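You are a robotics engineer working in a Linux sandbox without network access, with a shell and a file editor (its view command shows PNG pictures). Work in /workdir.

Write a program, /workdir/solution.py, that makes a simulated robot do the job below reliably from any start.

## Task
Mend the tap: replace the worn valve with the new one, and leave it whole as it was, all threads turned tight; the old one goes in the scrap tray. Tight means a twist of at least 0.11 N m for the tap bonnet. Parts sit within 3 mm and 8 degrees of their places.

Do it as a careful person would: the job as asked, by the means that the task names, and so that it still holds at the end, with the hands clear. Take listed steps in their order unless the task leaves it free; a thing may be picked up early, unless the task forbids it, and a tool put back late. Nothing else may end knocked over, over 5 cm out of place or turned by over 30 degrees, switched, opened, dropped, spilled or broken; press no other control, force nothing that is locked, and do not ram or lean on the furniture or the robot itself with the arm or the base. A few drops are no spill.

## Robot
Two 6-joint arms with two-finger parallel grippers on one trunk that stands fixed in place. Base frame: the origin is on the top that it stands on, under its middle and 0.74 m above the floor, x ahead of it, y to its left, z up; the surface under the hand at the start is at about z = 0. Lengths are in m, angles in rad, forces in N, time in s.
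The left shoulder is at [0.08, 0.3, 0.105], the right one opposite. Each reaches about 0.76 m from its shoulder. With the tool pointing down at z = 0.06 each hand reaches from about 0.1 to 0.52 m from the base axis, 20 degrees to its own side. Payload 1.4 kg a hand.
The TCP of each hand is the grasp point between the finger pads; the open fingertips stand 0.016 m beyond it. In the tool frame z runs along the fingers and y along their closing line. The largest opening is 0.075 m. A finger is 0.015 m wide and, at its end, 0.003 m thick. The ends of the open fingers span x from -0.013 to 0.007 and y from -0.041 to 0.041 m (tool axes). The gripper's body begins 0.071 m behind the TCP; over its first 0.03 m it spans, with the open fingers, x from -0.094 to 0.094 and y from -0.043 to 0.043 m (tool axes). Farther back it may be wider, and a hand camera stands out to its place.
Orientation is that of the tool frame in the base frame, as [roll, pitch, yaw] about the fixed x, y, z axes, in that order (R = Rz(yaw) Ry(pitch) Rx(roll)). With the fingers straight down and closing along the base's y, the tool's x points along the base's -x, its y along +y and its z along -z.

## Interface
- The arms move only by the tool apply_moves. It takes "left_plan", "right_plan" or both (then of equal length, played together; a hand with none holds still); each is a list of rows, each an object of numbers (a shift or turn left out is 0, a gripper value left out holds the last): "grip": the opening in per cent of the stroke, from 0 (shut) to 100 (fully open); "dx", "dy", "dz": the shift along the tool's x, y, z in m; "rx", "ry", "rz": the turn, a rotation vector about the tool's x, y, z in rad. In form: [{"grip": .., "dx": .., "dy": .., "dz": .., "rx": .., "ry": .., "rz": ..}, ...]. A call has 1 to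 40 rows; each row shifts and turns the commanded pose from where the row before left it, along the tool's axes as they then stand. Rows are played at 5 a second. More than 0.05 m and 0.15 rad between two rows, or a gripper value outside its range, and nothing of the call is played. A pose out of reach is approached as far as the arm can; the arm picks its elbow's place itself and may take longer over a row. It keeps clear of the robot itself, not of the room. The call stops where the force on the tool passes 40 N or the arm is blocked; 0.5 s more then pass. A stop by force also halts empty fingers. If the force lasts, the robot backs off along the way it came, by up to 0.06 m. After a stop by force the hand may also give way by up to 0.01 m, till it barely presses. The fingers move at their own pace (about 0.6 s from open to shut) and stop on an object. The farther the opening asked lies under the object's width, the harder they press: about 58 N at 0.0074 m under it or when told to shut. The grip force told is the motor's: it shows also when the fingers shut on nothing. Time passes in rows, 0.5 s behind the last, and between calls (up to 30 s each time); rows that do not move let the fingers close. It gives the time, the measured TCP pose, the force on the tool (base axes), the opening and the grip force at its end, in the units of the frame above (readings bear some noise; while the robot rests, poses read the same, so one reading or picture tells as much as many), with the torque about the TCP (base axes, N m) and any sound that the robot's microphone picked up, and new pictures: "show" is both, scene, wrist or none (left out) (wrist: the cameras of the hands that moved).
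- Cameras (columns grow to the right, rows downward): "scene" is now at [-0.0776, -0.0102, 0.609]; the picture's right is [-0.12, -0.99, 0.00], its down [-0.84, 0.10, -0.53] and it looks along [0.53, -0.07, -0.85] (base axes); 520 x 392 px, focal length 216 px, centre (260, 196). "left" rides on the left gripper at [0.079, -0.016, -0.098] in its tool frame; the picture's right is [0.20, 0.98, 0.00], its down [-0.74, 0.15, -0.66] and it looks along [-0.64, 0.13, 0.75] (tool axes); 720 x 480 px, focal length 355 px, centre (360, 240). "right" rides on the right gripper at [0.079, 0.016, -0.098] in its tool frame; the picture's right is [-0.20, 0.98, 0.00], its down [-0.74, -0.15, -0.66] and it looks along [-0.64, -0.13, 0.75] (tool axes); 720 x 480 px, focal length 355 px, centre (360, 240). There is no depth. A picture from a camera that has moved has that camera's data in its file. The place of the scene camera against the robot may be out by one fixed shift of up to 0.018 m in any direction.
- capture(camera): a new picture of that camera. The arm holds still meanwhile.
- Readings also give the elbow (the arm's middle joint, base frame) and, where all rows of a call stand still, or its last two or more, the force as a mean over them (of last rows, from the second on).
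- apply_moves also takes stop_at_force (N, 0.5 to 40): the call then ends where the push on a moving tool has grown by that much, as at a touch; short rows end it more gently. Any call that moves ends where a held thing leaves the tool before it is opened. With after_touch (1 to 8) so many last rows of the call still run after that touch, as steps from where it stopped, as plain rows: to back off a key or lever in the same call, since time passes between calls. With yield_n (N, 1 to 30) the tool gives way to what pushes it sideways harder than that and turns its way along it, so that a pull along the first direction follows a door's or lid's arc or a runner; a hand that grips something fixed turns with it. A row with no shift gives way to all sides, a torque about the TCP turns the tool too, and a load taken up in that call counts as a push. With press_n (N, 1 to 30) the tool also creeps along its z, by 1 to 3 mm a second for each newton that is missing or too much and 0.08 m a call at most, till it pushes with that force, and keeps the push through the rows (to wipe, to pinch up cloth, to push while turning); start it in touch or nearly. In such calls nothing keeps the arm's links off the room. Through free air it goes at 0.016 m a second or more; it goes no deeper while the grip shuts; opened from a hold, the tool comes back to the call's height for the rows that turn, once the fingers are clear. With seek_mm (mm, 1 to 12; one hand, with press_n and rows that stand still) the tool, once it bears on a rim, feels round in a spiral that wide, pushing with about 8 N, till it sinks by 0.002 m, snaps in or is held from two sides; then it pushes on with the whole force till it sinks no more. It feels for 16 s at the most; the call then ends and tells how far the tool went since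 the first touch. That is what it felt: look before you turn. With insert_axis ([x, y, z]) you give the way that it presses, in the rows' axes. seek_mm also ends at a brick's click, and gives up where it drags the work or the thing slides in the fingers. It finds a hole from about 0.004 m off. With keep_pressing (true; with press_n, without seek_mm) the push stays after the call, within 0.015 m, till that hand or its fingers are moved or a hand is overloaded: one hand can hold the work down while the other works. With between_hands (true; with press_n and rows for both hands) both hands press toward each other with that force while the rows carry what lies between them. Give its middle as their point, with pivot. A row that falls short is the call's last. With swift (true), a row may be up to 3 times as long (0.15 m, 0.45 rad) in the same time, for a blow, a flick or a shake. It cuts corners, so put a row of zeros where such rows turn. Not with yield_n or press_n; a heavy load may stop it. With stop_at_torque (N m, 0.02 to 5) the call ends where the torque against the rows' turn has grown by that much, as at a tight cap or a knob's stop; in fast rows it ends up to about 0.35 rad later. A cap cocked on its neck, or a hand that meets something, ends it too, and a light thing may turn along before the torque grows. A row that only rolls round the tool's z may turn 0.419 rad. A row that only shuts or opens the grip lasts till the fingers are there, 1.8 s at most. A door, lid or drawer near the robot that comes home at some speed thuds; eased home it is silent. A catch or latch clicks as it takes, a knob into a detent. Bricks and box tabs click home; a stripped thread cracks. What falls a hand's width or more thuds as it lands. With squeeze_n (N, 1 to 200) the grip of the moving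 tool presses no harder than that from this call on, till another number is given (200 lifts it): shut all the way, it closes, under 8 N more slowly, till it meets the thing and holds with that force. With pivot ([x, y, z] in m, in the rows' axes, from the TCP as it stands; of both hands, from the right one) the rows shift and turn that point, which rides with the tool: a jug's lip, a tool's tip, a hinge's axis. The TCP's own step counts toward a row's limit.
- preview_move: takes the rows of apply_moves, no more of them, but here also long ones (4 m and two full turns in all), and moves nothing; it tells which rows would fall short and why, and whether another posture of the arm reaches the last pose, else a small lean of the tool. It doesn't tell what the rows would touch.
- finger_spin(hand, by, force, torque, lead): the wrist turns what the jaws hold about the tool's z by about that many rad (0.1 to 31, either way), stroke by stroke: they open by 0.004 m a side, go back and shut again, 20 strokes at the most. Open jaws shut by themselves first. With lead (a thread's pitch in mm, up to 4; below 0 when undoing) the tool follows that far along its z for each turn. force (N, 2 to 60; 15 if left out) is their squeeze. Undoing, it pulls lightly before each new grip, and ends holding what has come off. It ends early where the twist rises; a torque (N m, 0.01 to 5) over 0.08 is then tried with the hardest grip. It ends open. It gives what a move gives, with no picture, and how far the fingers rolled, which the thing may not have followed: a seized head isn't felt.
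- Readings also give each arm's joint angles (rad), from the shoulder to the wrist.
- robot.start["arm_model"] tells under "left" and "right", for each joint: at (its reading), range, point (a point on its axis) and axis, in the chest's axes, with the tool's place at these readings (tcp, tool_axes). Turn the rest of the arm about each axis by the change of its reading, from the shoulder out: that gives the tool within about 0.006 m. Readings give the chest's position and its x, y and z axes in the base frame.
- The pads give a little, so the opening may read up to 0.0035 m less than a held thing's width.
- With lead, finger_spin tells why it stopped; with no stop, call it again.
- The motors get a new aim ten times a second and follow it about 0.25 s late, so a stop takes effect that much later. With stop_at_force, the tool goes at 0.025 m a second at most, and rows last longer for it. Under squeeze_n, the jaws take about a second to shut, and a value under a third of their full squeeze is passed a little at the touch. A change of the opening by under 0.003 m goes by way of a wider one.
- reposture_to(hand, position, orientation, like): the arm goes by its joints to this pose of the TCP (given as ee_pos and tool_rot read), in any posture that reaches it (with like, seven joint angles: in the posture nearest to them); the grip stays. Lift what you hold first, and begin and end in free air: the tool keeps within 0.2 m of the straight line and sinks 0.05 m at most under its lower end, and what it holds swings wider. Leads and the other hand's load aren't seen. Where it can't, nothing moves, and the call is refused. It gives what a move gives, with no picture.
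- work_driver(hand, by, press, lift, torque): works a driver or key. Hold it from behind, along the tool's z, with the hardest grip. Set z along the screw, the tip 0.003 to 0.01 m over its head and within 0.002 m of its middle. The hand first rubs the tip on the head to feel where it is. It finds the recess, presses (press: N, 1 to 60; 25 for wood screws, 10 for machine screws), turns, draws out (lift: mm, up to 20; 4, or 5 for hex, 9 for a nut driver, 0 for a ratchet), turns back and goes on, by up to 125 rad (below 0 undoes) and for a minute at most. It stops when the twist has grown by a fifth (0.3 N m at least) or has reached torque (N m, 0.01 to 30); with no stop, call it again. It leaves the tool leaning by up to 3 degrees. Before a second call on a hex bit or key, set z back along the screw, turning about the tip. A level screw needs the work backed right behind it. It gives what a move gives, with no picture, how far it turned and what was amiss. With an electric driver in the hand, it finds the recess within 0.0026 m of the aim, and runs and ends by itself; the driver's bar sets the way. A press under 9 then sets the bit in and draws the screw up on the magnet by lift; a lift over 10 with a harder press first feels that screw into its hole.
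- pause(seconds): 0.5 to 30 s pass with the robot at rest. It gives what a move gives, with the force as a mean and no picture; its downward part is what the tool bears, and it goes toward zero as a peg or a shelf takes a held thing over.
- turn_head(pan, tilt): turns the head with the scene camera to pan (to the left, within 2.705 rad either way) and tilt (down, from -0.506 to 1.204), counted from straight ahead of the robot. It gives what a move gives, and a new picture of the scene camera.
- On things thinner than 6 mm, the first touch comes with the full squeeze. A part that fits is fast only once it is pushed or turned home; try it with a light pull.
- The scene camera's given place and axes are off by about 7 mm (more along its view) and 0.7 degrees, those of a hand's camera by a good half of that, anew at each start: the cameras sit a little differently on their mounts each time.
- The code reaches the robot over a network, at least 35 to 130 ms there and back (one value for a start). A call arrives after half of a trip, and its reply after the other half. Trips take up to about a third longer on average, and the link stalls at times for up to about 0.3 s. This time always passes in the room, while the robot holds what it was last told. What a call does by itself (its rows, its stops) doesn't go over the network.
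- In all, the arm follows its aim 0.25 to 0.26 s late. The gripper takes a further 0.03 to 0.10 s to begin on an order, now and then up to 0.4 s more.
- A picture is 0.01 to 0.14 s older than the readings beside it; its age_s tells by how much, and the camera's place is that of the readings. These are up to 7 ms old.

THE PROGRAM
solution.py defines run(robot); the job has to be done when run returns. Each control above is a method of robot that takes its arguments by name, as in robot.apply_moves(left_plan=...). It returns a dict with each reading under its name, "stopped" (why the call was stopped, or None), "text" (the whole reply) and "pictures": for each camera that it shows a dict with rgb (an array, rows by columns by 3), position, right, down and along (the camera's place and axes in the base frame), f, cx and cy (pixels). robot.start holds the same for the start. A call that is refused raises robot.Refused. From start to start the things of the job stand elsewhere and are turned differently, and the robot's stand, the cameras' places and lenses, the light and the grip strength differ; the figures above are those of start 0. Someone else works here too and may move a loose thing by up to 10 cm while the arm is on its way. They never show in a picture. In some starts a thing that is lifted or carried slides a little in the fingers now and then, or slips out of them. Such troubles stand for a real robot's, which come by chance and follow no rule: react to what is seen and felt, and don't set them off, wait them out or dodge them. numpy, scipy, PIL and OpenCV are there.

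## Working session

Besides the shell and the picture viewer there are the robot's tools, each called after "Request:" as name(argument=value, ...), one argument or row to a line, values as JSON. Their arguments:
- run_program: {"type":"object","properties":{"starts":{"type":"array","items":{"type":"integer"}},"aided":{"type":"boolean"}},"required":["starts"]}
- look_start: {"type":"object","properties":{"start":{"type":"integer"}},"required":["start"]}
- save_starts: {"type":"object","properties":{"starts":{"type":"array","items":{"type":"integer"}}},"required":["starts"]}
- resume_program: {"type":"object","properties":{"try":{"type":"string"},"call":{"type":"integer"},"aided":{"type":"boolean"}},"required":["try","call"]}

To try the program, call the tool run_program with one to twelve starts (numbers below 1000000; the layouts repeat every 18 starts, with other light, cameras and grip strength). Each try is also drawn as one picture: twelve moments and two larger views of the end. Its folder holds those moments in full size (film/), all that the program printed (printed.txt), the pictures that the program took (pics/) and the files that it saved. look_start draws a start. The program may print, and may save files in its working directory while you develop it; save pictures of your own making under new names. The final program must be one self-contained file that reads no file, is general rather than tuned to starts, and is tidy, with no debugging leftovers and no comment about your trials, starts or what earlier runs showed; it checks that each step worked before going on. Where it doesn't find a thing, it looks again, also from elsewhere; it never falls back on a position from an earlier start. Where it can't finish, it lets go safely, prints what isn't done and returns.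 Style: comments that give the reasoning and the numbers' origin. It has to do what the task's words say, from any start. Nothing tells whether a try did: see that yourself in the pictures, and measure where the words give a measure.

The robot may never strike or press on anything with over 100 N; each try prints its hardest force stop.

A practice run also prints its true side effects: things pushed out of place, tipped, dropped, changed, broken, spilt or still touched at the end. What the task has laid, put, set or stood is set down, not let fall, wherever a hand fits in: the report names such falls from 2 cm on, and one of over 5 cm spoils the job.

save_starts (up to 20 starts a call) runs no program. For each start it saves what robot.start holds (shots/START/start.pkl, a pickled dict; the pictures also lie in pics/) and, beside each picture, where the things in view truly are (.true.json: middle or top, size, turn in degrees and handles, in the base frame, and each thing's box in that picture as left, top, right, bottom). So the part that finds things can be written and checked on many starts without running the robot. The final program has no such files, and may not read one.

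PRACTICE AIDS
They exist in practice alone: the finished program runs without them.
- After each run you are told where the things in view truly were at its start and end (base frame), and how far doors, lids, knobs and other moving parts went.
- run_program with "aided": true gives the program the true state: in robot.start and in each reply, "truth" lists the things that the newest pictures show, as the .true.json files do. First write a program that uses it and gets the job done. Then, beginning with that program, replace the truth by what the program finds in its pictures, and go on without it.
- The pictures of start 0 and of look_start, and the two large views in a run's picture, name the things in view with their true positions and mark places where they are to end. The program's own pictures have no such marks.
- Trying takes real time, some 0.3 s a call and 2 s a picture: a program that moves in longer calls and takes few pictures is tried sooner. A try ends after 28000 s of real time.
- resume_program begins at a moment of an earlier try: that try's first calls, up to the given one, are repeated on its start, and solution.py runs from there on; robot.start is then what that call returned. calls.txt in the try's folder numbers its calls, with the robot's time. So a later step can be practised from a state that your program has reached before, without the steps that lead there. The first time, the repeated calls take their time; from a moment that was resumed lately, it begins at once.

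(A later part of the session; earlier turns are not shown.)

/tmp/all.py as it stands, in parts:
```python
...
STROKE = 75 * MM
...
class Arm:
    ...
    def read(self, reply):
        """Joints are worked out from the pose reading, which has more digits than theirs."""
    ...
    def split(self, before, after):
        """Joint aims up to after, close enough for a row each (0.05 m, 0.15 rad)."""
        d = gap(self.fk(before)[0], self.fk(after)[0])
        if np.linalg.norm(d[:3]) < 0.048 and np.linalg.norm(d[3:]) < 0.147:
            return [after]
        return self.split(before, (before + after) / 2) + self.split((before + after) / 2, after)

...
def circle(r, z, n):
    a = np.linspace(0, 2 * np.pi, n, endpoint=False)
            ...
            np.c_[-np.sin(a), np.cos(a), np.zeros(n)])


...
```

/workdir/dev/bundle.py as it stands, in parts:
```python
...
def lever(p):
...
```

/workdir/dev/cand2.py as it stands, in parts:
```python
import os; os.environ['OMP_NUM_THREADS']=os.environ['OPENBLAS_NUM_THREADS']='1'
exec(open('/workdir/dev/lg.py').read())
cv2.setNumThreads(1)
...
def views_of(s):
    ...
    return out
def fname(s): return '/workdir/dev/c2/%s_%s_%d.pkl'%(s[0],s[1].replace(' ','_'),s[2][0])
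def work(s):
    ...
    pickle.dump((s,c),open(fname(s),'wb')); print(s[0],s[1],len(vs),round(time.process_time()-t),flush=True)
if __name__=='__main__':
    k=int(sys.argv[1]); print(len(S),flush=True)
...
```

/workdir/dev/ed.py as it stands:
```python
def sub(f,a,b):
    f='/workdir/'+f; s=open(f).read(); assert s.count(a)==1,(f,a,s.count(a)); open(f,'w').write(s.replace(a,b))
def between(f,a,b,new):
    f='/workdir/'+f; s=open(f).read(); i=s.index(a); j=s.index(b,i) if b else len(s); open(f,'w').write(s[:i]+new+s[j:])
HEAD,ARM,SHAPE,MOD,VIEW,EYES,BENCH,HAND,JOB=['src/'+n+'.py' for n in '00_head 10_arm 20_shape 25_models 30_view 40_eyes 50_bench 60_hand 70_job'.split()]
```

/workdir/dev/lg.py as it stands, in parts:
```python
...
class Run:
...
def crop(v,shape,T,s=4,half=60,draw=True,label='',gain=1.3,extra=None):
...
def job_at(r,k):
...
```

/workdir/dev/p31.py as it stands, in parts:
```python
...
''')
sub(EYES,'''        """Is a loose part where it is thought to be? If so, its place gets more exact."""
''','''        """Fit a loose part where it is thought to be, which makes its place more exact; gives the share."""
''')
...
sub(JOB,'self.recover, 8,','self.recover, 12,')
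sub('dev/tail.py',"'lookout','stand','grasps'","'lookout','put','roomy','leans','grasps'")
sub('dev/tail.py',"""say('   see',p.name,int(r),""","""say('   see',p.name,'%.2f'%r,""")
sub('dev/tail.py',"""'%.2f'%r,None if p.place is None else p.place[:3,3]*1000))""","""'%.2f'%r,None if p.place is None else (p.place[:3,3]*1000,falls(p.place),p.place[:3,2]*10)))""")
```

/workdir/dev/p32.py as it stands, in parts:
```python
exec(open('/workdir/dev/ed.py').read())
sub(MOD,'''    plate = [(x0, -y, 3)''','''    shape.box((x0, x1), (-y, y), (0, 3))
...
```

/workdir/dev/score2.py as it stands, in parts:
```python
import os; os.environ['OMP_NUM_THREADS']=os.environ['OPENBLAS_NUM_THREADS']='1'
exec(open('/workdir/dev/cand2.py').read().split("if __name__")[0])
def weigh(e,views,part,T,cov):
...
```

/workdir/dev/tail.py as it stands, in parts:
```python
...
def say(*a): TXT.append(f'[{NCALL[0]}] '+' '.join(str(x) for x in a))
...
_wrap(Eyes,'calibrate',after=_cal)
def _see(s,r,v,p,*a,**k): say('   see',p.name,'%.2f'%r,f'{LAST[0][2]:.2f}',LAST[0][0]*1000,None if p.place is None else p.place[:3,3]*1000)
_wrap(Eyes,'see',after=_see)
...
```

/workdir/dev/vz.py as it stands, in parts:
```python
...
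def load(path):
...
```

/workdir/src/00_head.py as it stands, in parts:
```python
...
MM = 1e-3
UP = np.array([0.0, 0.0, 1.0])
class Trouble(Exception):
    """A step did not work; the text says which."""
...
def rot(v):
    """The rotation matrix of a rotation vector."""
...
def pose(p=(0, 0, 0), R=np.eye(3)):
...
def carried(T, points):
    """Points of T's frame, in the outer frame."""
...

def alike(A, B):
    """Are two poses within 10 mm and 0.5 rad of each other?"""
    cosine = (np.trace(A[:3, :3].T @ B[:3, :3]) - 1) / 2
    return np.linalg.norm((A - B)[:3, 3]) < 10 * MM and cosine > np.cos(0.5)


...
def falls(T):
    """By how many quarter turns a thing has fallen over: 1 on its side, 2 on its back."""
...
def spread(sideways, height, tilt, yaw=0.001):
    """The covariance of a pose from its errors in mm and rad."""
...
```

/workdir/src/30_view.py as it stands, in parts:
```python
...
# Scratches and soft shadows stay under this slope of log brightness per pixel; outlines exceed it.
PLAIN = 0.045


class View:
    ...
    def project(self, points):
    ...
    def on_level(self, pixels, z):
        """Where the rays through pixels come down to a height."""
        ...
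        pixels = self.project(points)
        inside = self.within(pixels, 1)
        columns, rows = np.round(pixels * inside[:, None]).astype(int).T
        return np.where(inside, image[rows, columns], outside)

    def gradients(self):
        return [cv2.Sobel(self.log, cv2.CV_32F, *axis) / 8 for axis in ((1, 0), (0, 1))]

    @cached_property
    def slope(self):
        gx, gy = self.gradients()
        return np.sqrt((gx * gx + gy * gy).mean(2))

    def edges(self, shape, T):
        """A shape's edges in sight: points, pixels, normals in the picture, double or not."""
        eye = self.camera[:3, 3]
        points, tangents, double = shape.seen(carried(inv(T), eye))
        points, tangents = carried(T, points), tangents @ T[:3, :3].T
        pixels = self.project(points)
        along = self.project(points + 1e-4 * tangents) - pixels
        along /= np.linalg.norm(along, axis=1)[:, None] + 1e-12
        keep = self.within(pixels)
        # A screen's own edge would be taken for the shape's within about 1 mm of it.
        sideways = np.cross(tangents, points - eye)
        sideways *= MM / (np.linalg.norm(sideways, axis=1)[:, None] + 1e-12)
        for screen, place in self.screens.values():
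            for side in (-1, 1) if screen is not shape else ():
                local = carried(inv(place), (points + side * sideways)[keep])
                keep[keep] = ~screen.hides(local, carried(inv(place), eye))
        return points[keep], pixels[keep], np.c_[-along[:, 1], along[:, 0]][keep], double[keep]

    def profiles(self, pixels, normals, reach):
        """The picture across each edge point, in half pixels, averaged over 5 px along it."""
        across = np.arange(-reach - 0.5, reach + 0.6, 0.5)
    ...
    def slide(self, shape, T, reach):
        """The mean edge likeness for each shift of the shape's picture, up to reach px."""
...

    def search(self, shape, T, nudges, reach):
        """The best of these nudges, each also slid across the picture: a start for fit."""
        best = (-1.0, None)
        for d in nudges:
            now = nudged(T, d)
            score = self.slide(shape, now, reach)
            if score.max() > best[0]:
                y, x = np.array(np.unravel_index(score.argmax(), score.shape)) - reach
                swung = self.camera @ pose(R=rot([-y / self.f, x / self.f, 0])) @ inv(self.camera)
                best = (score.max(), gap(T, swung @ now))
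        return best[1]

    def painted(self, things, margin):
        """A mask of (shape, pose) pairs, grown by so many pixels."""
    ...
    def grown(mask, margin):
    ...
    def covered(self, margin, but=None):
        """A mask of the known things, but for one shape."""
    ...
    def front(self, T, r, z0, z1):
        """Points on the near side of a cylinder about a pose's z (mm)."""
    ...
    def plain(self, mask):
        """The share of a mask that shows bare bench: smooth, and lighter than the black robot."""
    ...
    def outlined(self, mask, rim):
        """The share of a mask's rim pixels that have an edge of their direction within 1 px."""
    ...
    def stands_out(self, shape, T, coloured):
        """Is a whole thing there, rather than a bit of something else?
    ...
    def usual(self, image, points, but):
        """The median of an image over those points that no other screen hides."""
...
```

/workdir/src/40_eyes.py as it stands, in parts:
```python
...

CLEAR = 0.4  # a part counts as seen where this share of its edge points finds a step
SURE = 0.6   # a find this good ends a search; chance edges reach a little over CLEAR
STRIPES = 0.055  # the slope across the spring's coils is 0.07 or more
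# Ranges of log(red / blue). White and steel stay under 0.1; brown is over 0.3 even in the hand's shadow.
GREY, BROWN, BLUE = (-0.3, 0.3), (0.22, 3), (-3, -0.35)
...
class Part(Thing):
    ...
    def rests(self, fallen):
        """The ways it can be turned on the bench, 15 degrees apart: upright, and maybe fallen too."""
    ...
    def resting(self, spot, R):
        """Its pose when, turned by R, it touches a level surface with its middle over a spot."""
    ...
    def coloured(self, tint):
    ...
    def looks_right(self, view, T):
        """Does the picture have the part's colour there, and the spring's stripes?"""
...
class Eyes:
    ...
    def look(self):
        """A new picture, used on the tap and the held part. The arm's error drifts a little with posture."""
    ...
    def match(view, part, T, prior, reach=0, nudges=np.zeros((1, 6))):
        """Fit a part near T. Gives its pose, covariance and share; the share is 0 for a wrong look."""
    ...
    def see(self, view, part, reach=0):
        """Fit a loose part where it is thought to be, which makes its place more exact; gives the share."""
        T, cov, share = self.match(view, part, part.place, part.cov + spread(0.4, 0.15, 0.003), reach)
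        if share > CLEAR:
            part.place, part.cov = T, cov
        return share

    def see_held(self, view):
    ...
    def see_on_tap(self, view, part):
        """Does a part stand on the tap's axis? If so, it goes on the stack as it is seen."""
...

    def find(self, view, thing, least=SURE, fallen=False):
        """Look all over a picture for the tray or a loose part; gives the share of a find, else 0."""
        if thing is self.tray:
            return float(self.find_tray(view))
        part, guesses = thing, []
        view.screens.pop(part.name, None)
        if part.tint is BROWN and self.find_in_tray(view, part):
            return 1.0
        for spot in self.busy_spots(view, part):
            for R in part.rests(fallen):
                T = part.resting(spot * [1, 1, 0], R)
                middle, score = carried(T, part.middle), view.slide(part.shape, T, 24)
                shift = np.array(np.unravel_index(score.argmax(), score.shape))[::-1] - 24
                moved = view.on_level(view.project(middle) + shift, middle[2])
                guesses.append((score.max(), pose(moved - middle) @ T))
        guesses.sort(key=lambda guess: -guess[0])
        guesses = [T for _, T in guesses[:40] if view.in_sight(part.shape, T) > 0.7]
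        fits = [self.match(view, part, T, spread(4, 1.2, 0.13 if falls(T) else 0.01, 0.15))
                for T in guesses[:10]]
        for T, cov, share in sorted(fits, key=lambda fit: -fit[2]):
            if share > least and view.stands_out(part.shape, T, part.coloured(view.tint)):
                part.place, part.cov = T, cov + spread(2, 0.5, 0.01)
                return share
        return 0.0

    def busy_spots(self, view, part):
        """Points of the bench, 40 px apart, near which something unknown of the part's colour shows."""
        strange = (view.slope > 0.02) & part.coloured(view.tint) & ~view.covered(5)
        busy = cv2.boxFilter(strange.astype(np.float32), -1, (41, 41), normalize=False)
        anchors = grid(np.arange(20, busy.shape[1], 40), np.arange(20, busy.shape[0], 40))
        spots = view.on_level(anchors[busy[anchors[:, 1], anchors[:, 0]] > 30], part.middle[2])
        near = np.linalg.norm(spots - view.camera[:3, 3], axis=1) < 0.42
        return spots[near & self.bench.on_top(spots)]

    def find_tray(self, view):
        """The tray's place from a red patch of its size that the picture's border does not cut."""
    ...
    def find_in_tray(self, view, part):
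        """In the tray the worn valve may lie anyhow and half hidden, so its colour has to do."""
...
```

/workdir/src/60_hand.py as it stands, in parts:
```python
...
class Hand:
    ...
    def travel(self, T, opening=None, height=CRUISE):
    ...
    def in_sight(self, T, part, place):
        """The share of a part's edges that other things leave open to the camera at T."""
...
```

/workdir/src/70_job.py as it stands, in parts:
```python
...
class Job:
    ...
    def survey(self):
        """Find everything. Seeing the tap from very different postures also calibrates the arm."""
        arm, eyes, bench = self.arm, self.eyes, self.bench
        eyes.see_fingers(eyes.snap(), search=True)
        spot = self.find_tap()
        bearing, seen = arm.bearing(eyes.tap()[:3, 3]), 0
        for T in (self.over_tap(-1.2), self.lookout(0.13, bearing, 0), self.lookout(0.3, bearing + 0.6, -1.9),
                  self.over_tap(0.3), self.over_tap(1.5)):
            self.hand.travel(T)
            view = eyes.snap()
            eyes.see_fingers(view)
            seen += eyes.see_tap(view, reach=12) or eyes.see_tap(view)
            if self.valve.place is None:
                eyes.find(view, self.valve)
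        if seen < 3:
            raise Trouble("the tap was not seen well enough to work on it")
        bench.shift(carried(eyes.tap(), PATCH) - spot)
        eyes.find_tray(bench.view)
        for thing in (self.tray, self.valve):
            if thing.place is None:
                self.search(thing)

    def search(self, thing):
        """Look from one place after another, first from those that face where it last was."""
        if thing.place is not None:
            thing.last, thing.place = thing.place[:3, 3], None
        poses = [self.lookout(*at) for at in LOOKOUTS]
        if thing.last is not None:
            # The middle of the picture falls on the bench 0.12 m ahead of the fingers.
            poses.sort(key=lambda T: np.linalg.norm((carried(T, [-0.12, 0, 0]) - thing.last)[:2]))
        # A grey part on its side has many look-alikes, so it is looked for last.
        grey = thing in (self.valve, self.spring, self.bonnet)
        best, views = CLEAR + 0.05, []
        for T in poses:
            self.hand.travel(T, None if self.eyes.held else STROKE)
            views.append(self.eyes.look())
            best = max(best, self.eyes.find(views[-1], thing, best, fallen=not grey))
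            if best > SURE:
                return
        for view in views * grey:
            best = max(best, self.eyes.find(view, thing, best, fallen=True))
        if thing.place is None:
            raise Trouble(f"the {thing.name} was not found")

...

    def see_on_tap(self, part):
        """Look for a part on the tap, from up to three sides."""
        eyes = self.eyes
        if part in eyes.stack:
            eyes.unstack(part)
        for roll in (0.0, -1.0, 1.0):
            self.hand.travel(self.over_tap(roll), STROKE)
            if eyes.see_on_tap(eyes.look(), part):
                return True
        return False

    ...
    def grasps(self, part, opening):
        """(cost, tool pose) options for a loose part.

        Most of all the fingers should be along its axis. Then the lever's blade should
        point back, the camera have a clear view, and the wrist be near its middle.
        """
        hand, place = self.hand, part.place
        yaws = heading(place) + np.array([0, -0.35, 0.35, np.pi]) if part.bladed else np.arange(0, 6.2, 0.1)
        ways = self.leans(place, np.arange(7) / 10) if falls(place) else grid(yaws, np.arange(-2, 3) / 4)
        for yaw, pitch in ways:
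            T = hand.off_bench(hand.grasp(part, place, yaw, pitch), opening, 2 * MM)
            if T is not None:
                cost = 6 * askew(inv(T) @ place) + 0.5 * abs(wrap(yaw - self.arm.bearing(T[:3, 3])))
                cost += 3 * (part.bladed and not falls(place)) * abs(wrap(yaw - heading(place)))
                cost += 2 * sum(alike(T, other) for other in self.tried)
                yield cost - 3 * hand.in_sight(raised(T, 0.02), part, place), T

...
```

```bash
cd /workdir; cat > dev/show3.py <<'E'
exec(open('/workdir/dev/lg.py').read())
def right(s,T,mid):
    t=s[3]; 
    return np.linalg.norm((carried(T,mid)-t['centre'])[:2])<(.03 if s[1]=='lever' else .02) and falls(T)==round((t.get('tilt') or 0)/90)
for f in sorted(glob.glob('/workdir/dev/c3/*.pkl')):
    s,out,mid=pickle.load(open(f,'rb'))
    def merit(sh): 
        sh=np.array(sh); sh=sh[~np.isnan(sh)]; return (sh.sum()+.3)/(len(sh)+1)
    line='%s %-6s t%d n%d |'%(s[0].replace('_start','_'),s[1][:6],round((s[3].get('tilt') or 0)/90),len(s[2]))
    for good in (True,False):
        o=[x for x in out if right(s,x[3],mid)==good]
        if not o: line+=' none |'; continue
        b=max(o,key=lambda x:merit(x[5]))
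        line+=' %.2f (1v %.2f r%d f%d) %s |'%(merit(b[5]),max(x[4] for x in o),b[1],falls(b[3]),' '.join('-' if np.isnan(x) else '%d'%(x*100) for x in b[5]))
    print(line)
E
python3 dev/show3.py
```

```text
021_34 bonnet t1 n10 | 0.49 (1v 0.59 r4 f1) 55 59 - - 49 - 49 50 - - | none |
021_34 bonnet t1 n10 | 0.51 (1v 0.62 r9 f1) 59 59 51 50 54 - 54 - - - | none |
021_34 new va t1 n10 | 0.68 (1v 0.79 r2 f1) - 66 81 79 80 73 - - - - | 0.28 (1v 0.47 r3 f0) - 20 47 20 25 30 - 18 - - |
021_34 new va t1 n10 | 0.53 (1v 0.66 r3 f1) 62 - 66 - - - - - - - | 0.26 (1v 0.43 r5 f1) 29 30 - 15 - - - - - - |
021_34 worn v t1 n10 | 0.53 (1v 0.69 r0 f1) 57 59 65 - - 52 - - - - | none |
021_35 new va t1 n10 | 0.66 (1v 0.83 r0 f1) - 77 74 80 69 60 - - - - | 0.37 (1v 0.55 r3 f1) - - 44 - - - - - - - |
021_36 bonnet t0 n10 | 0.52 (1v 0.58 r4 f0) 51 - 60 56 56 - 54 53 - - | 0.24 (1v 0.55 r15 f1) 41 - 21 14 15 - 24 19 - - |
021_36 new va t0 n3 | 0.46 (1v 0.61 r3 f0) - - 61 | 0.51 (1v 0.71 r21 f1) 71 - - |
021_37 new va t1 n10 | 0.63 (1v 0.73 r2 f1) 71 74 70 63 - - 67 - - - | 0.38 (1v 0.53 r14 f1) - - - - 51 - 33 - - - |
021_37 new va t1 n10 | 0.64 (1v 0.81 r0 f1) 71 70 67 81 61 - 67 - - - | 0.34 (1v 0.42 r17 f1) - - - - - - 32 40 - - |
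021_37 new va t1 n10 | 0.58 (1v 0.70 r0 f1) 62 68 - - 70 - - - - - | 0.33 (1v 0.52 r22 f1) - - - - - - 39 35 27 - |
021_37 new va t1 n10 | 0.64 (1v 0.78 r3 f1) 71 65 65 72 77 - 65 - - - | 0.30 (1v 0.42 r7 f0) - - - - - - - - - - |
021_37 new va t1 n10 | 0.62 (1v 0.73 r2 f1) 70 74 67 69 - - 62 - - - | 0.35 (1v 0.50 r14 f1) - - - - - - 44 32 31 - |
021_37 new va t1 n10 | 0.67 (1v 0.85 r0 f1) 81 67 83 57 85 70 62 65 - - | 0.37 (1v 0.46 r3 f1) 34 30 - 48 46 39 34 33 - - |
021_37 spring t0 n1 | 0.50 (1v 0.70 r3 f0) 69 | 0.47 (1v 0.66 r8 f1) 64 |
021_37 worn v t1 n10 | 0.67 (1v 0.83 r8 f1) 74 72 86 - 70 - - - - - | 0.41 (1v 0.54 r16 f1) 35 52 - - 43 - - - - - |
022_37 spring t0 n1 | 0.50 (1v 0.72 r4 f0) 69 | 0.47 (1v 0.65 r18 f1) 63 |
022_37 worn v t1 n10 | none | 0.36 (1v 0.50 r5 f0) 32 31 40 - 48 - - - - - |
022_38 new va t0 n3 | 0.58 (1v 0.87 r0 f0) - - 86 | 0.34 (1v 0.51 r1 f1) 22 48 - |
022_38 spring t0 n1 | 0.58 (1v 0.87 r0 f0) 86 | 0.49 (1v 0.69 r22 f1) 68 |
022_39 spring t0 n1 | 0.52 (1v 0.70 r0 f0) 73 | none |
022_39 worn v t1 n10 | 0.66 (1v 0.90 r0 f1) 73 90 - - - - 71 - - - | none |
022_40 new va t1 n10 | 0.66 (1v 0.78 r1 f1) - 76 76 - 78 - - - - - | 0.39 (1v 0.58 r0 f0) - 36 58 - 28 - - - - - |
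023_37 spring t1 n10 | 0.64 (1v 0.79 r5 f1) - - - 78 64 - 83 - - - | 0.50 (1v 0.66 r11 f1) - - - - - - 51 - 68 - |
023_39 spring t0 n1 | 0.52 (1v 0.67 r0 f0) 74 | none |
023_39 worn v t1 n10 | 0.71 (1v 0.87 r0 f1) 82 84 - - - 71 68 87 - - | 0.34 (1v 0.42 r4 f1) - - - 43 - 27 - - - - |
023_41 new va t1 n10 | 0.63 (1v 0.77 r1 f1) 68 59 - - 78 - 71 71 - - | 0.38 (1v 0.57 r16 f1) - - 30 56 - 33 - - - - |
023_42 worn v t1 n10 | 0.71 (1v 0.83 r0 f1) 89 82 - 80 - 68 79 68 - - | 0.45 (1v 0.63 r0 f1) - - - - - - - - 66 37 |
024_37 new va t1 n10 | 0.62 (1v 0.74 r11 f1) - 67 61 69 - - - - 74 68 | 0.33 (1v 0.50 r12 f1) - - - - 25 28 47 - - - |
024_37 spring t0 n1 | 0.44 (1v 0.62 r21 f0) 58 | 0.57 (1v 0.83 r15 f1) 83 |
024_39 spring t0 n1 | 0.52 (1v 0.68 r0 f0) 73 | none |
024_39 worn v t1 n10 | 0.71 (1v 0.89 r0 f1) 84 88 72 - - 73 73 75 - - | 0.35 (1v 0.43 r13 f1) - - - 35 - 40 - - - - |
024_41 bonnet t1 n10 | 0.61 (1v 0.75 r3 f1) 74 65 69 67 66 - 61 53 - - | 0.35 (1v 0.51 r13 f0) 52 30 38 27 38 - 35 25 - - |
024_41 new va t1 n10 | 0.64 (1v 0.77 r0 f1) 64 67 - - 81 - 74 - - - | 0.41 (1v 0.40 r18 f0) - - - - - - 52 - - - |
024_42 worn v t1 n10 | 0.68 (1v 0.83 r1 f1) 82 75 - - 84 66 - - - - | 0.44 (1v 0.63 r0 f1) - - - - - - - - 59 40 |
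031_13 lever  t2 n1 | 0.56 (1v 0.83 r3 f2) 81 | 0.53 (1v 0.78 r7 f0) 76 |
031_2 lever  t2 n2 | 0.57 (1v 0.85 r9 f2) - 84 | 0.53 (1v 0.78 r16 f0) - 75 |
031_2 spring t1 n10 | none | 0.43 (1v 0.50 r3 f0) 34 34 46 52 46 54 - - - - |
031_2 spring t1 n10 | none | 0.46 (1v 0.51 r19 f1) - - - - - - - - 55 51 |
031_4 lever  t0 n1 | 0.62 (1v 0.91 r1 f0) 94 | 0.43 (1v 0.56 r23 f2) 55 |
031_9 lever  t0 n10 | 0.48 (1v 0.50 r0 f0) - - 49 63 - - - - - - | 0.43 (1v 0.59 r7 f2) - - 46 51 - - - - - - |
031_9 spring t0 n2 | 0.46 (1v 0.48 r2 f0) 46 61 | 0.40 (1v 0.50 r7 f1) 54 36 |
```

```bash
cd /workdir; cat > /tmp/t3.py <<'E'
exec(open('/workdir/dev/cand2.py').read().split("if __name__")[0])
s,c=pickle.load(open('/workdir/dev/c2/031_start2_spring_195.pkl','rb')); j,part,vs=views_of(s); ims=[]
for k,v in zip(s[2],vs):
    best=None
    for yaw in np.radians(np.arange(-30,31,5)):
        T=part.resting(np.array([.2875,-.163,0]),rot(UP*yaw)@rot([0,np.pi/2,0]))
        if v.in_sight(part.shape,T)<.7: continue
        sl=v.slide(part.shape,T,8).max()
        U,cov,sh=j.eyes.match(v,part,T,spread(4,1.2,.13,.15),8)
        if best is None or sl>best[0]: best=(sl,sh,U,yaw)
    if not best: continue
    sl,sh,U,yaw=best
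    free, inside = ~v.covered(4, part.shape), v.painted([(part.shape, U)], 0)
    band = v.grown(inside, 10) & ~v.grown(inside, 4) & free
    rim = inside & v.grown(~inside, 1) & free
    print(k,'slide %.2f (top %.2f, 24th %.2f) share %.2f yaw %d plain %.2f outlined %.2f'%(sl,c[s[2].index(k)][0][0],c[s[2].index(k)][-1][0],sh,np.degrees(yaw),v.plain(band),v.outlined(inside,rim)), U[:3,3]*1000,U[:3,2]*10)
    ims.append(crop(v,part.shape,U,3,32,True,str(k),1.6))
for run,ks in (('031_start13',(44,357)),('031_start2',(44,46)),('031_start4',(44,)),('031_start9',(49,51,346))):
    r=Run(run)
    for k in ks:
        j,v=job_at(r,k); T=r.log[k+1][3]['places'].get('lever')
        if T is not None: ims.append(crop(v,j.lever.shape,T,2,48,False,run[-3:]+' %d'%k,1.6))
while len(ims)%7: ims.append(ims[0]*0)
cv2.imwrite('/workdir/pics/a.png',np.vstack([np.hstack(ims[i:i+7]) for i in range(0,len(ims),7)])[...,::-1])
E
python3 /tmp/t3.py
```

```text
195 slide 0.22 (top 0.43, 24th 0.29) share 0.49 yaw 29 plain 0.97 outlined 0.95 [ 279.3 -168.5    6.3] [8.7 4.8 0.2]
197 slide 0.23 (top 0.40, 24th 0.32) share 0.40 yaw -29 plain 0.97 outlined 0.88 [ 282.1 -162.6    6.1] [ 8.3 -5.5 -0. ]
199 slide 0.25 (top 0.43, 24th 0.30) share 0.67 yaw 14 plain 0.80 outlined 1.00 [ 272.5 -165.7    5.8] [ 9.5  2.2 -2.2]
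201 slide 0.22 (top 0.33, 24th 0.27) share 0.37 yaw 29 plain 0.90 outlined 0.86 [ 282.7 -171.4    6.5] [ 8.8  4.7 -1.1]
203 slide 0.18 (top 0.38, 24th 0.24) share 0.37 yaw 25 plain 0.96 outlined 0.65 [ 283.8 -170.3    6.5] [9.  4.2 1.2]
205 slide 0.19 (top 0.33, 24th 0.25) share 0.43 yaw -14 plain 0.94 outlined 0.67 [ 282.5 -163.1    6.5] [ 9.6 -2.7 -0. ]
```

View /workdir/pics/a.png

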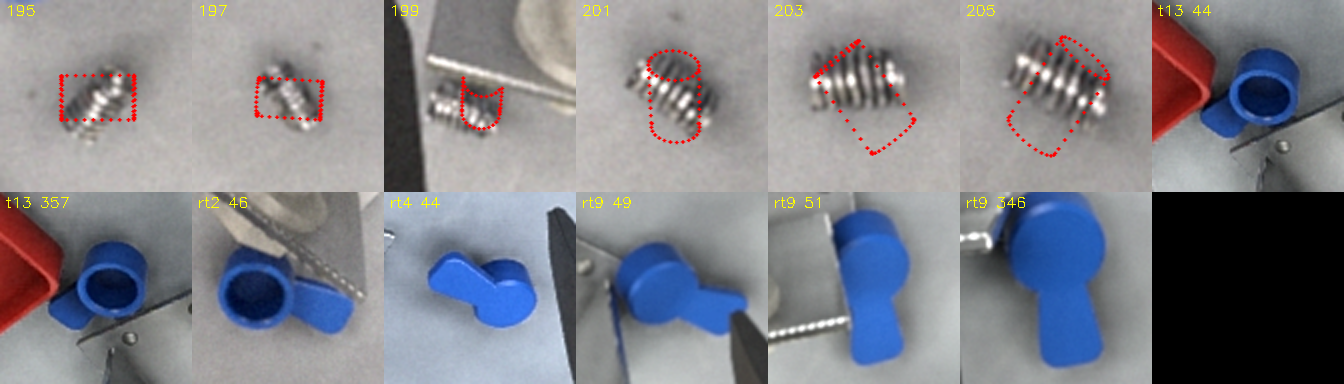

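```bash
cd /workdir; cat > /tmp/t4.py <<'E'
exec(open('/workdir/dev/cand2.py').read().split("if __name__")[0])
ims=[]
def sil(v,T,part):
    m=(v.slope>STRIPES).astype(np.uint8); m=cv2.morphologyEx(m,cv2.MORPH_CLOSE,np.ones((3,3),np.uint8))>0
    return m
for f,at,yaws in (('031_start2_spring_195',[.2875,-.163,0],range(60,111,5)),('023_start37_spring_214',None,None)):
    f=glob.glob('/workdir/dev/c2/'+f[:-4]+'*.pkl')[0] if at is None else '/workdir/dev/c2/'+f+'.pkl'
    s,c=pickle.load(open(f,'rb')); j,part,vs=views_of(s)
    if at is None: at=np.array(s[3]['centre'])*[1,1,0]; yaws=range(0,180,10)
    for k,v in zip(s[2],vs):
        best=None
        for yaw in np.radians(yaws):
            T=part.resting(np.array(at),rot(UP*yaw)@rot([0,np.pi/2,0]))
            if v.in_sight(part.shape,T)<.7: continue
            sl=v.slide(part.shape,T,14).max()
            U,cov,sh=j.eyes.match(v,part,T,spread(6,1.2,.13,.15),14)
            if best is None or sl>best[0]: best=(sl,sh,U,yaw)
        if not best: continue
        sl,sh,U,yaw=best
        free, inside = ~v.covered(4, part.shape), v.painted([(part.shape, U)], 0)
        band = v.grown(inside, 10) & ~v.grown(inside, 4) & free
        rim = inside & v.grown(~inside, 1) & free
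        cs=c[s[2].index(k)]
        print(k,'slide %.2f (top %.2f, 24th %.2f) share %.2f yaw %d plain %.2f outlined %.2f'%(sl,cs[0][0],cs[-1][0],sh,np.degrees(yaw),v.plain(band),v.outlined(inside,rim)), U[:3,3]*1000,U[:3,2]*10)
        a=crop(v,part.shape,U,3,32,True,str(k),1.6); rgb=v.rgb; v.rgb=np.repeat(sil(v,U,part)[...,None],3,2)*np.float32(120); b=crop(v,part.shape,U,3,32,True,'',1.6); v.rgb=rgb
        ims.append(np.vstack([a,b]))
ims=ims[:16]
while len(ims)%8: ims.append(ims[0]*0)
cv2.imwrite('/workdir/pics/a.png',np.vstack([np.hstack(ims[i:i+8]) for i in range(0,len(ims),8)])[...,::-1])
E
python3 /tmp/t4.py
```

```text
195 slide 0.29 (top 0.43, 24th 0.29) share 0.68 yaw 85 plain 1.00 outlined 1.00 [ 289.1 -175.6    6.3] [ 0.6 10.   0.1]
197 slide 0.33 (top 0.40, 24th 0.32) share 0.70 yaw 80 plain 0.99 outlined 1.00 [ 288.1 -180.7    6.1] [1.6 9.9 0.5]
199 slide 0.36 (top 0.43, 24th 0.30) share 0.47 yaw 100 plain 0.81 outlined 0.96 [ 285.2 -184.8    6.2] [-1.2  9.9  0.7]
201 slide 0.26 (top 0.33, 24th 0.27) share 0.67 yaw 85 plain 0.98 outlined 0.99 [ 288.8 -178.     6.4] [1.2 9.8 1.3]
203 slide 0.24 (top 0.38, 24th 0.24) share 0.51 yaw 80 plain 1.00 outlined 1.00 [ 287.2 -177.3    6.4] [ 2.3  9.7 -0.6]
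205 slide 0.23 (top 0.33, 24th 0.25) share 0.50 yaw 105 plain 0.97 outlined 0.98 [ 290.8 -178.3    6.3] [-2.8  9.6 -0.2]
218 slide 0.32 (top 0.35, 24th 0.29) share 0.86 yaw 100 plain 0.87 outlined 1.00 [453.2 -19.6   6.1] [-0.8  9.9 -1. ]
220 slide 0.30 (top 0.34, 24th 0.25) share 0.61 yaw 110 plain 0.99 outlined 1.00 [455.7 -11.7   6. ] [-3.4  9.4  0.6]
222 slide 0.23 (top 0.41, 24th 0.24) share 0.71 yaw 0 plain 0.68 outlined 1.00 [451.7  -8.6   6.5] [9.9 0.4 1.1]
224 slide 0.27 (top 0.39, 24th 0.30) share 0.00 yaw 70 plain 0.74 outlined 0.85 [457.2  -7.6   7. ] [3.1 9.5 0.5]
226 slide 0.25 (top 0.35, 24th 0.31) share 0.72 yaw 100 plain 0.95 outlined 1.00 [455.4 -18.    6.3] [-2.4  9.7 -0.3]
228 slide 0.32 (top 0.34, 24th 0.26) share 0.73 yaw 119 plain 0.59 outlined 0.95 [461.3 -28.5   6.1] [-4.7  8.8  0.4]
```

View /workdir/pics/a.png

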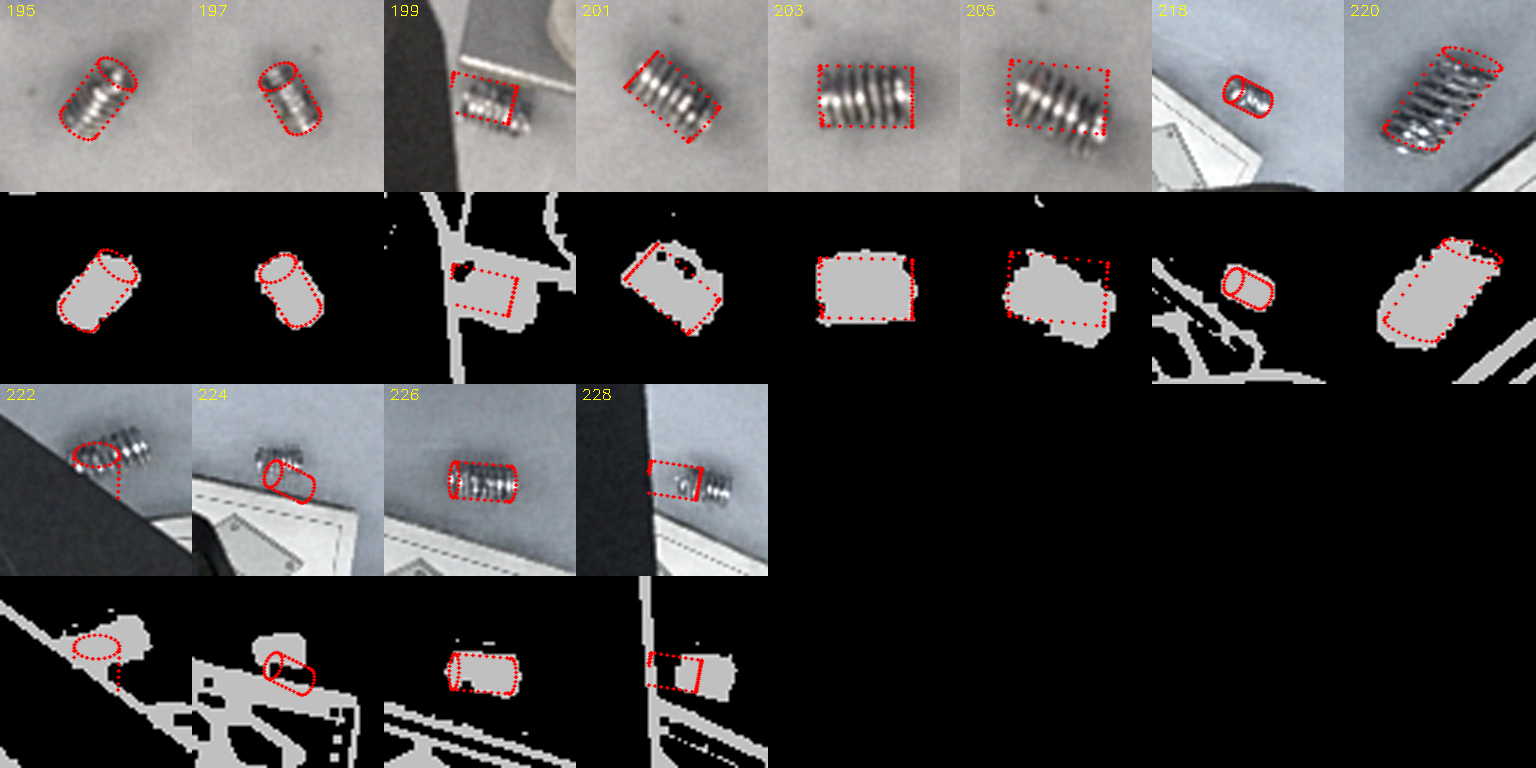

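```bash
cd /workdir; cat > dev/p33.py <<'E'
exec(open('/workdir/dev/ed.py').read())
sub(VIEW,'''PLAIN = 0.045
''','''PLAIN = 0.045
STRIPES = 0.055  # the slope across the spring's coils is 0.07 or more
''')
sub(VIEW,'''    def search(self, shape, T, nudges, reach):''','''    @cached_property
    def stripes(self):
        """Patches of fine pattern, as the spring's coils give. Lines up to 6 px wide are left out."""
        mask = cv2.morphologyEx((self.slope > STRIPES).astype(np.float32), cv2.MORPH_CLOSE, np.ones((3, 3)))
        return cv2.morphologyEx(mask, cv2.MORPH_OPEN, np.ones((7, 7)))

    def overlap(self, shape, T, reach):
        """Like slide, for the spring: the area that it shares with the stripes near it, over that of both."""
        inside = self.painted([(shape, T)], 1)
        around = self.grown(inside, 6)
        x, y, w, h = cv2.boundingRect(around.astype(np.uint8))
        middle = (x + (w - 1) / 2, y + (h - 1) / 2)
        window = cv2.getRectSubPix(self.stripes, (w + 2 * reach, h + 2 * reach), middle)
        shared, near = (cv2.matchTemplate(window, mask[y:y + h, x:x + w].astype(np.float32), cv2.TM_CCORR)
                        for mask in (inside, around))
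        return shared / (inside.sum() + near - shared)

    def search(self, shape, T, nudges, reach):''')
between(EYES,'CLEAR = 0.4','# Ranges of log','''CLEAR = 0.4  # a part counts as seen where this share of its edge points finds a step
CHANCE = 0.3  # about this share finds one in a wrong pose
''')
sub(EYES,'''        """Fit a loose part where it is thought to be, which makes its place more exact; gives the share."""
''','''        """Is a loose part where it is thought to be? If so, its place gets more exact."""
''')
sub(EYES,'''            part.place, part.cov = T, cov
        return share
''','''            part.place, part.cov = T, cov
        return share > CLEAR
''')
between(EYES,'    def find(self, view, thing','    def busy_spots(','''    def find(self, views, thing, fallen=True):
        """Look all over the newest picture for the tray or a loose part. Tells whether the find is sure.

        From one side, a part on its side can look just like one that stands. So the
        finds, and the best one so far, are judged by all pictures that have them in sight.
        """
        view = views[-1]
        view.screens.pop(thing.name, None)
        if thing is self.tray:
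            return self.find_tray(view)
        if thing.tint is BROWN and self.find_in_tray(view, thing):
            return True
        finds = [*self.finds(view, thing, fallen)] + [thing.place] * (thing.place is not None)
        best, sure, thing.place = CLEAR + 0.05, False, None
        for T in finds:
            scores = [self.score(other, thing, T) for other in views if other.in_sight(thing.shape, T) > 0.7]
            merit = np.mean(scores + [CHANCE])  # few pictures count for less
            if merit > best:
                best, sure = merit, merit > 0.55 and len(scores) > 1
                thing.place, thing.cov = T, spread(2.5, 1.2, 0.1 if falls(T) else 0.015, 0.1)
        return sure

    def finds(self, view, part, fallen):
        """Poses in which a part fits something that stands out in a picture."""
        guesses, tried = [], []
        for spot in self.busy_spots(view, part):
            for R in part.rests(fallen):
                T = part.resting(spot * [1, 1, 0], R)
                score = (view.overlap if part.coiled else view.slide)(part.shape, T, 24)
                shift = np.array(np.unravel_index(score.argmax(), score.shape))[::-1] - 24
                middle = carried(T, part.middle)
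                moved = view.on_level(view.project(middle) + shift, middle[2])
                guesses.append((score.max(), pose(moved - middle) @ T))
        for _, T in sorted(guesses, key=lambda guess: -guess[0])[:80]:
            known = any(alike(T, other, 3 * MM, 0.1) for other in tried)
            if not known and len(tried) < 14 and view.in_sight(part.shape, T) > 0.7:
                tried.append(T)
                if not part.coiled:
                    T = self.match(view, part, T, spread(4, 1.2, 0.13 if falls(T) else 0.01, 0.15))[0]
                if view.stands_out(part.shape, T, part.coloured(view.tint)):
                    yield T

    def score(self, view, part, T):
        """How well a picture bears out a part's pose, on the scale of a fit's share."""
        if part.coiled:
            # Any edge finds a step among the coils. The overlap is 0.8 or more if right, 0.6 or so if wrong.
            return view.overlap(part.shape, T, 3).max() ** 2 * part.looks_right(view, T)
        T, _, share = self.match(view, part, T, spread(1.5, 0.7, 0.03, 0.03), 3)
        if part.bladed and falls(T) != 1:
            # Upright or on its back, the lever has much the same outline. The dark bore tells which.
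            z = 0 if falls(T) else 16
            hub, wall = (view.usual(view.light, carried(T, circle(r, z, 12)[0] * MM), None) for r in (5, 12.6))
            share *= (wall - hub > 0.2) == (falls(T) == 2)
        return share

''')
sub(HEAD,'''def alike(A, B):
    """Are two poses within 10 mm and 0.5 rad of each other?"""
''','''def alike(A, B, distance, angle):
    """Are two poses within a distance and an angle of each other?"""
''')
sub(HEAD,'< 10 * MM and cosine > np.cos(0.5)','< distance and cosine > np.cos(angle)')
sub(JOB,'alike(T, other) for','alike(T, other, 10 * MM, 0.5) for')
sub(JOB,'eyes.find(view, self.valve)','eyes.find([view], self.valve, fallen=False)')
between(JOB,'''        # A grey part on its side has many''','''    def see_on_tap(self, part):''','''        views = []
        for T in [None] + poses:
            if T is not None:
                self.hand.travel(T, None if self.eyes.held else STROKE)
            views.append(self.eyes.look())
            if self.eyes.find(views, thing):
                return
        if thing.place is None:
            raise Trouble(f"the {thing.name} was not found")

    def check_place(self, part, reach):
        """Is a loose part where it is thought to be? If not, it is looked for."""
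        seen = self.eyes.see(self.eyes.look(), part, reach)
        if not seen:
            self.search(part)
        return seen

''')
sub(JOB,'''"""Look from one place after another, first from those that face where it last was."""''','''"""Look from here, then from one place after another: first those that face where it last was."""''')
sub('dev/tail.py',"""say('   see',p.name,'%.2f'%r,""","""say('   see',p.name,int(r),""")
E
python3 dev/p33.py; grep -n "SURE" src/*.py
cat > dev/ev4.py <<'E'
import os; os.environ['OMP_NUM_THREADS']=os.environ['OPENBLAS_NUM_THREADS']='1'
exec(open('/workdir/dev/cand2.py').read().split("def fname")[0])
only=sys.argv[2:]
for s in [s for s in S if not only or s[1] in only][int(sys.argv[1])::2]:
    j,part,vs=views_of(s); part.place=None; t=time.process_time(); tr=s[3]; hist=''
    def ok(T): return T is not None and np.linalg.norm((carried(T,part.middle)-tr['centre'])[:2])<(.03 if s[1]=='lever' else .02) and falls(T)==round((tr.get('tilt') or 0)/90)
    for n in range(1,len(vs)+1):
        sure=j.eyes.find(vs[:n],part); hist+='-' if part.place is None else '+' if ok(part.place) else 'x'
        if sure: break
    T=part.place
    print(s[0].replace('_start','_'),s[1],'t%d'%round((tr.get('tilt') or 0)/90),len(vs),hist,'SURE' if sure else '',None if T is None else ' '.join('%d'%(100*j.eyes.score(v,part,T)) for v in vs[:n] if v.in_sight(part.shape,T)>.7),'%ds'%(time.process_time()-t),flush=True)
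E
(timeout 560 python3 dev/ev4.py 0 > /tmp/e0.txt 2>&1 &  timeout 560 python3 dev/ev4.py 1 > /tmp/e1.txt 2>&1; wait); cat /tmp/e0.txt /tmp/e1.txt | sort -k2,2 | paste - - | cut -c1-200
```

```text
021_34 bonnet t1 10 -+++++++++  58 50 50 47 57 47s	021_34 bonnet t1 10 -+++++++++  59 63 46 45 52 54 48s
021_36 bonnet t0 10 --++++++++  51 60 57 54 56 53 52s	024_41 bonnet t1 10 ++ SURE 74 68 10s
031_13 lever t2 1 +  82 3s	031_2 lever t2 2 -+  85 3s
031_4 lever t0 1 +  94 3s	031_9 lever t0 10 ----------  None 11s
021_34 new valve t1 10 ++++++++++  62 66 43s	021_34 new valve t1 10 -++ SURE 64 79 13s
021_35 new valve t1 10 -++ SURE 77 75 14s	021_36 new valve t0 3 --+  63 15s
021_37 new valve t1 10 ++ SURE 70 74 10s	021_37 new valve t1 10 ++ SURE 70 74 9s
021_37 new valve t1 10 ++ SURE 71 70 9s	021_37 new valve t1 10 ++ SURE 76 66 9s
021_37 new valve t1 10 ++ SURE 81 69 12s	021_37 new valve t1 10 -++++ SURE 60 69 68 26s
022_38 new valve t0 3 --+  86 16s	022_40 new valve t1 10 -++ SURE 76 75 10s
023_41 new valve t1 10 -++++ SURE 68 62 78 26s	024_37 new valve t1 10 --++ SURE 68 62 73 19s
024_41 new valve t1 10 ++++ SURE 68 62 65 20s	021_37 spring t0 1 -  None 1s
022_37 spring t0 1 -  None 1s	022_38 spring t0 1 +  85 1s
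022_39 spring t0 1 +  84 1s	023_37 spring t1 10 ---+ SURE 61 76 6s
023_39 spring t0 1 +  83 1s	024_37 spring t0 1 -  None 1s
024_39 spring t0 1 +  75 1s	031_2 spring t1 10 ++ SURE 64 73 3s
031_2 spring t1 10 -----+++++  49 57 28 44 57 64 19s	031_9 spring t0 2 --  None 2s
021_34 worn valve t1 10 -+++++++++  58 61 63 58 12s	021_37 worn valve t1 10 x SURE 41 0s
022_37 worn valve t1 10 x SURE 17 0s	022_39 worn valve t1 10 ++ SURE 74 89 2s
023_39 worn valve t1 10 ++ SURE 81 84 2s	023_42 worn valve t1 10 ++ SURE 79 78 3s
024_39 worn valve t1 10 ++ SURE 86 89 2s	024_42 worn valve t1 10 ++ SURE 81 75 3s
```

```bash
cd /workdir; cat > /tmp/t5.py <<'E'
exec(open('/workdir/dev/cand2.py').read().split("def fname")[0])
ims=[]
for s in S:
    if s[1]!='spring': continue
    j,part,vs=views_of(s); tr=s[3]; lying=(tr.get('tilt') or 0)>45
    if s[2][0] in(195,214) or s[0][:6] in('022_st','023_st') and s[0][-2:]!='37': continue
    for k,v in list(zip(s[2],vs))[:7]:
        best=None
        for R in part.rests(True)[1:] if lying else part.rests(False):
            T=part.resting(np.array(tr['centre'])*[1,1,0],R)
            if v.in_sight(part.shape,T)<.7: continue
            sc=v.overlap(part.shape,T,20)
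            if best is None or sc.max()>best[0]:
                shift = np.array(np.unravel_index(sc.argmax(), sc.shape))[::-1] - 20; m=carried(T,part.middle)
                best=(sc.max(),pose(v.on_level(v.project(m)+shift,m[2])-m)@T)
        if not best: continue
        sc,U=best
        free, inside = ~v.covered(4, part.shape), v.painted([(part.shape, U)], 0)
        band = v.grown(inside, 10) & ~v.grown(inside, 4) & free
        rim = inside & v.grown(~inside, 1) & free
        print(s[0],k,'ov %.2f plain %.2f outlined %.2f'%(sc,v.plain(band),v.outlined(inside,rim)),v.stands_out(part.shape,U,part.coloured(v.tint)),part.looks_right(v,U),'%.3f'%v.usual(v.slope,v.front(U,6,3,20),None),U[:3,3]*1000)
        a=crop(v,part.shape,U,3,28,True,str(k),1.6); rgb=v.rgb; v.rgb=np.repeat(v.stripes[...,None],3,2)*np.float32(120); b=crop(v,part.shape,U,3,28,True,'',1.6); v.rgb=rgb
        ims.append(np.vstack([a,b]))
while len(ims)%9: ims.append(ims[0]*0)
cv2.imwrite('/workdir/pics/a.png',np.vstack([np.hstack(ims[i:i+9]) for i in range(0,len(ims),9)])[...,::-1])
s=[s for s in S if s[0]=='031_start9' and s[1]=='lever'][0]; j,part,vs=views_of(s)
for k,v in zip(s[2],vs):
    for T in j.eyes.finds(v,part,True):
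        U,_,sh=j.eyes.match(v,part,T,spread(1.5,.7,.03,.03),3); z=0 if falls(T) else 16
        print(k,falls(T),T[:3,3]*1000,'%.2f'%sh,[round(float(v.usual(v.light, carried(U, circle(r, z, 12)[0] * MM), None)),2) for r in (5, 12.6)])
E
python3 /tmp/t5.py
```

```text
021_start37 106 ov 0.76 plain 0.99 outlined 1.00 True True 0.169 [ 355.4 -165.1   -0.8]Traceback (most recent call last):
  File "/tmp/t5.py", line 5, in <module>
    j,part,vs=views_of(s); tr=s[3]; lying=(tr.get('tilt') or 0)>45
              ~~~~~~~~^^^
  File "<string>", line 11, in views_of
  File "<string>", line 10, in __init__
TypeError: 'numpy.ndarray' object is not callable
```

View /workdir/pics/a.png

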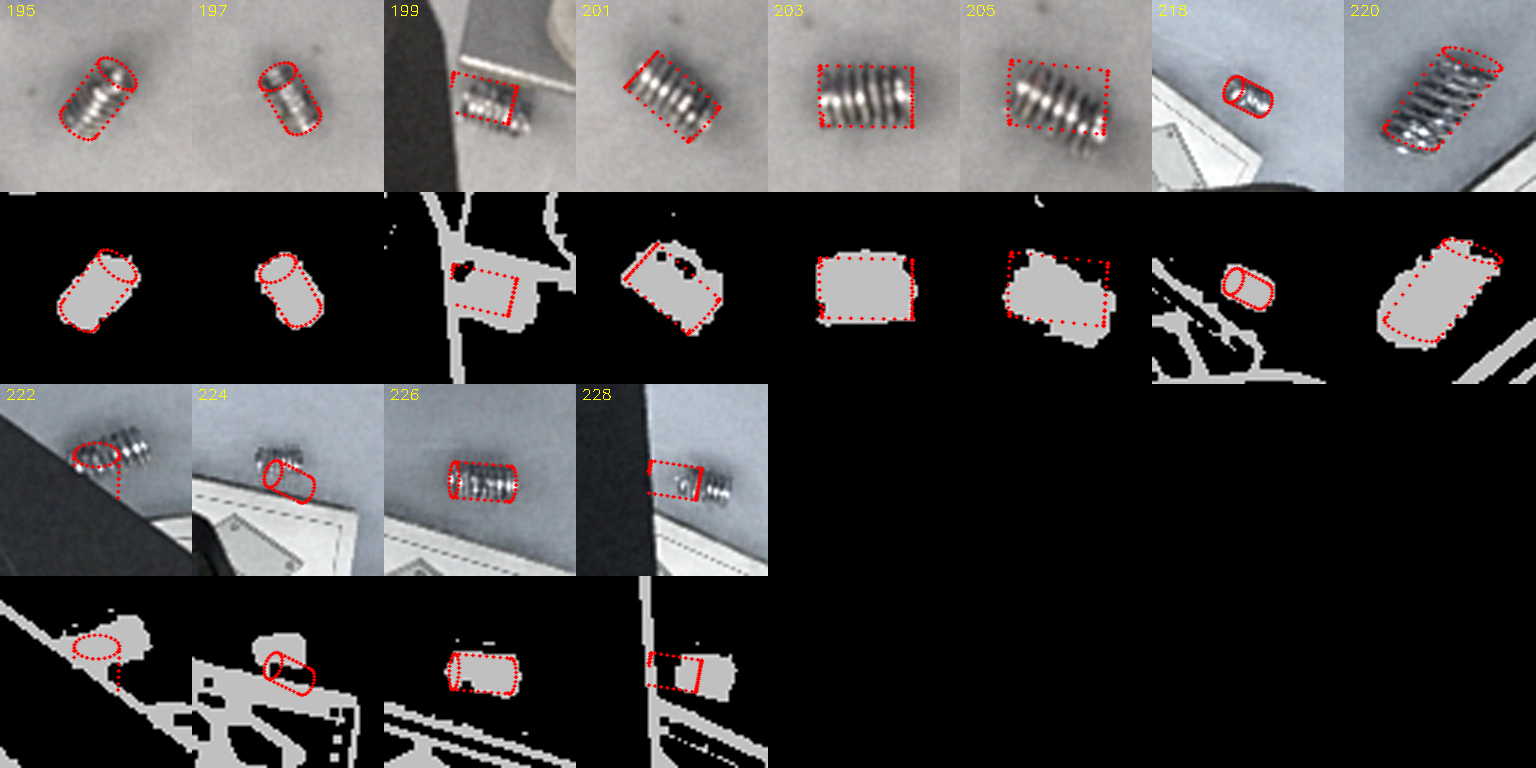

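```bash
cd /workdir; sed -i 's/for R in part.rests/for RR in part.rests/; s/\*\[1,1,0\],R)/*[1,1,0],RR)/' /tmp/t5.py; python3 /tmp/t5.py
```

```text
021_start37 106 ov 0.76 plain 0.99 outlined 1.00 True True 0.169 [ 355.4 -165.1   -0.8]
022_start37 113 ov 0.68 plain 0.97 outlined 0.96 True True 0.125 [ 356.5 -166.5   -0.8]
024_start37 108 ov 0.72 plain 1.00 outlined 1.00 True True 0.137 [247.8 -97.4  -0.8]
024_start39 117 ov 0.87 plain 0.99 outlined 1.00 True True 0.166 [ 352.2 -216.7   -0.8]
031_start2 410 ov 0.71 plain 1.00 outlined 0.97 True True 0.128 [ 289.2 -151.2    6.3]
031_start2 412 ov 0.77 plain 1.00 outlined 1.00 True True 0.089 [ 286.7 -177.1    6.3]
031_start2 414 ov 0.76 plain 0.87 outlined 1.00 True True 0.105 [ 271.3 -165.7    6.3]
031_start2 416 ov 0.69 plain 1.00 outlined 1.00 True True 0.106 [ 285.  -152.     6.3]
031_start2 418 ov 0.76 plain 1.00 outlined 1.00 True True 0.168 [ 289.1 -151.8    6.4]
031_start2 420 ov 0.80 plain 1.00 outlined 1.00 True True 0.176 [ 289.  -173.5    6.4]
031_start9 149 ov 0.68 plain 1.00 outlined 0.99 True True 0.091 [ 385.8 -113.5   -0.8]
031_start9 151 ov 0.42 plain 0.98 outlined 0.93 True True 0.081 [ 381.  -113.6   -0.8]
49 0 [ 306.8 -106.8   -0.2] 0.52 [4.32, 4.39]
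49 0 [ 306.8 -106.8   -0.2] 0.53 [4.32, 4.39]
49 0 [ 306.8 -106.8   -0.2] 0.53 [4.32, 4.39]
49 2 [ 306.3 -106.5   16.3] 0.47 [4.32, 4.38]
49 0 [ 305.4 -107.3   -0.3] 0.48 [4.32, 4.37]
51 2 [ 304.4 -108.6   16.3] 0.52 [4.41, 4.44]
```

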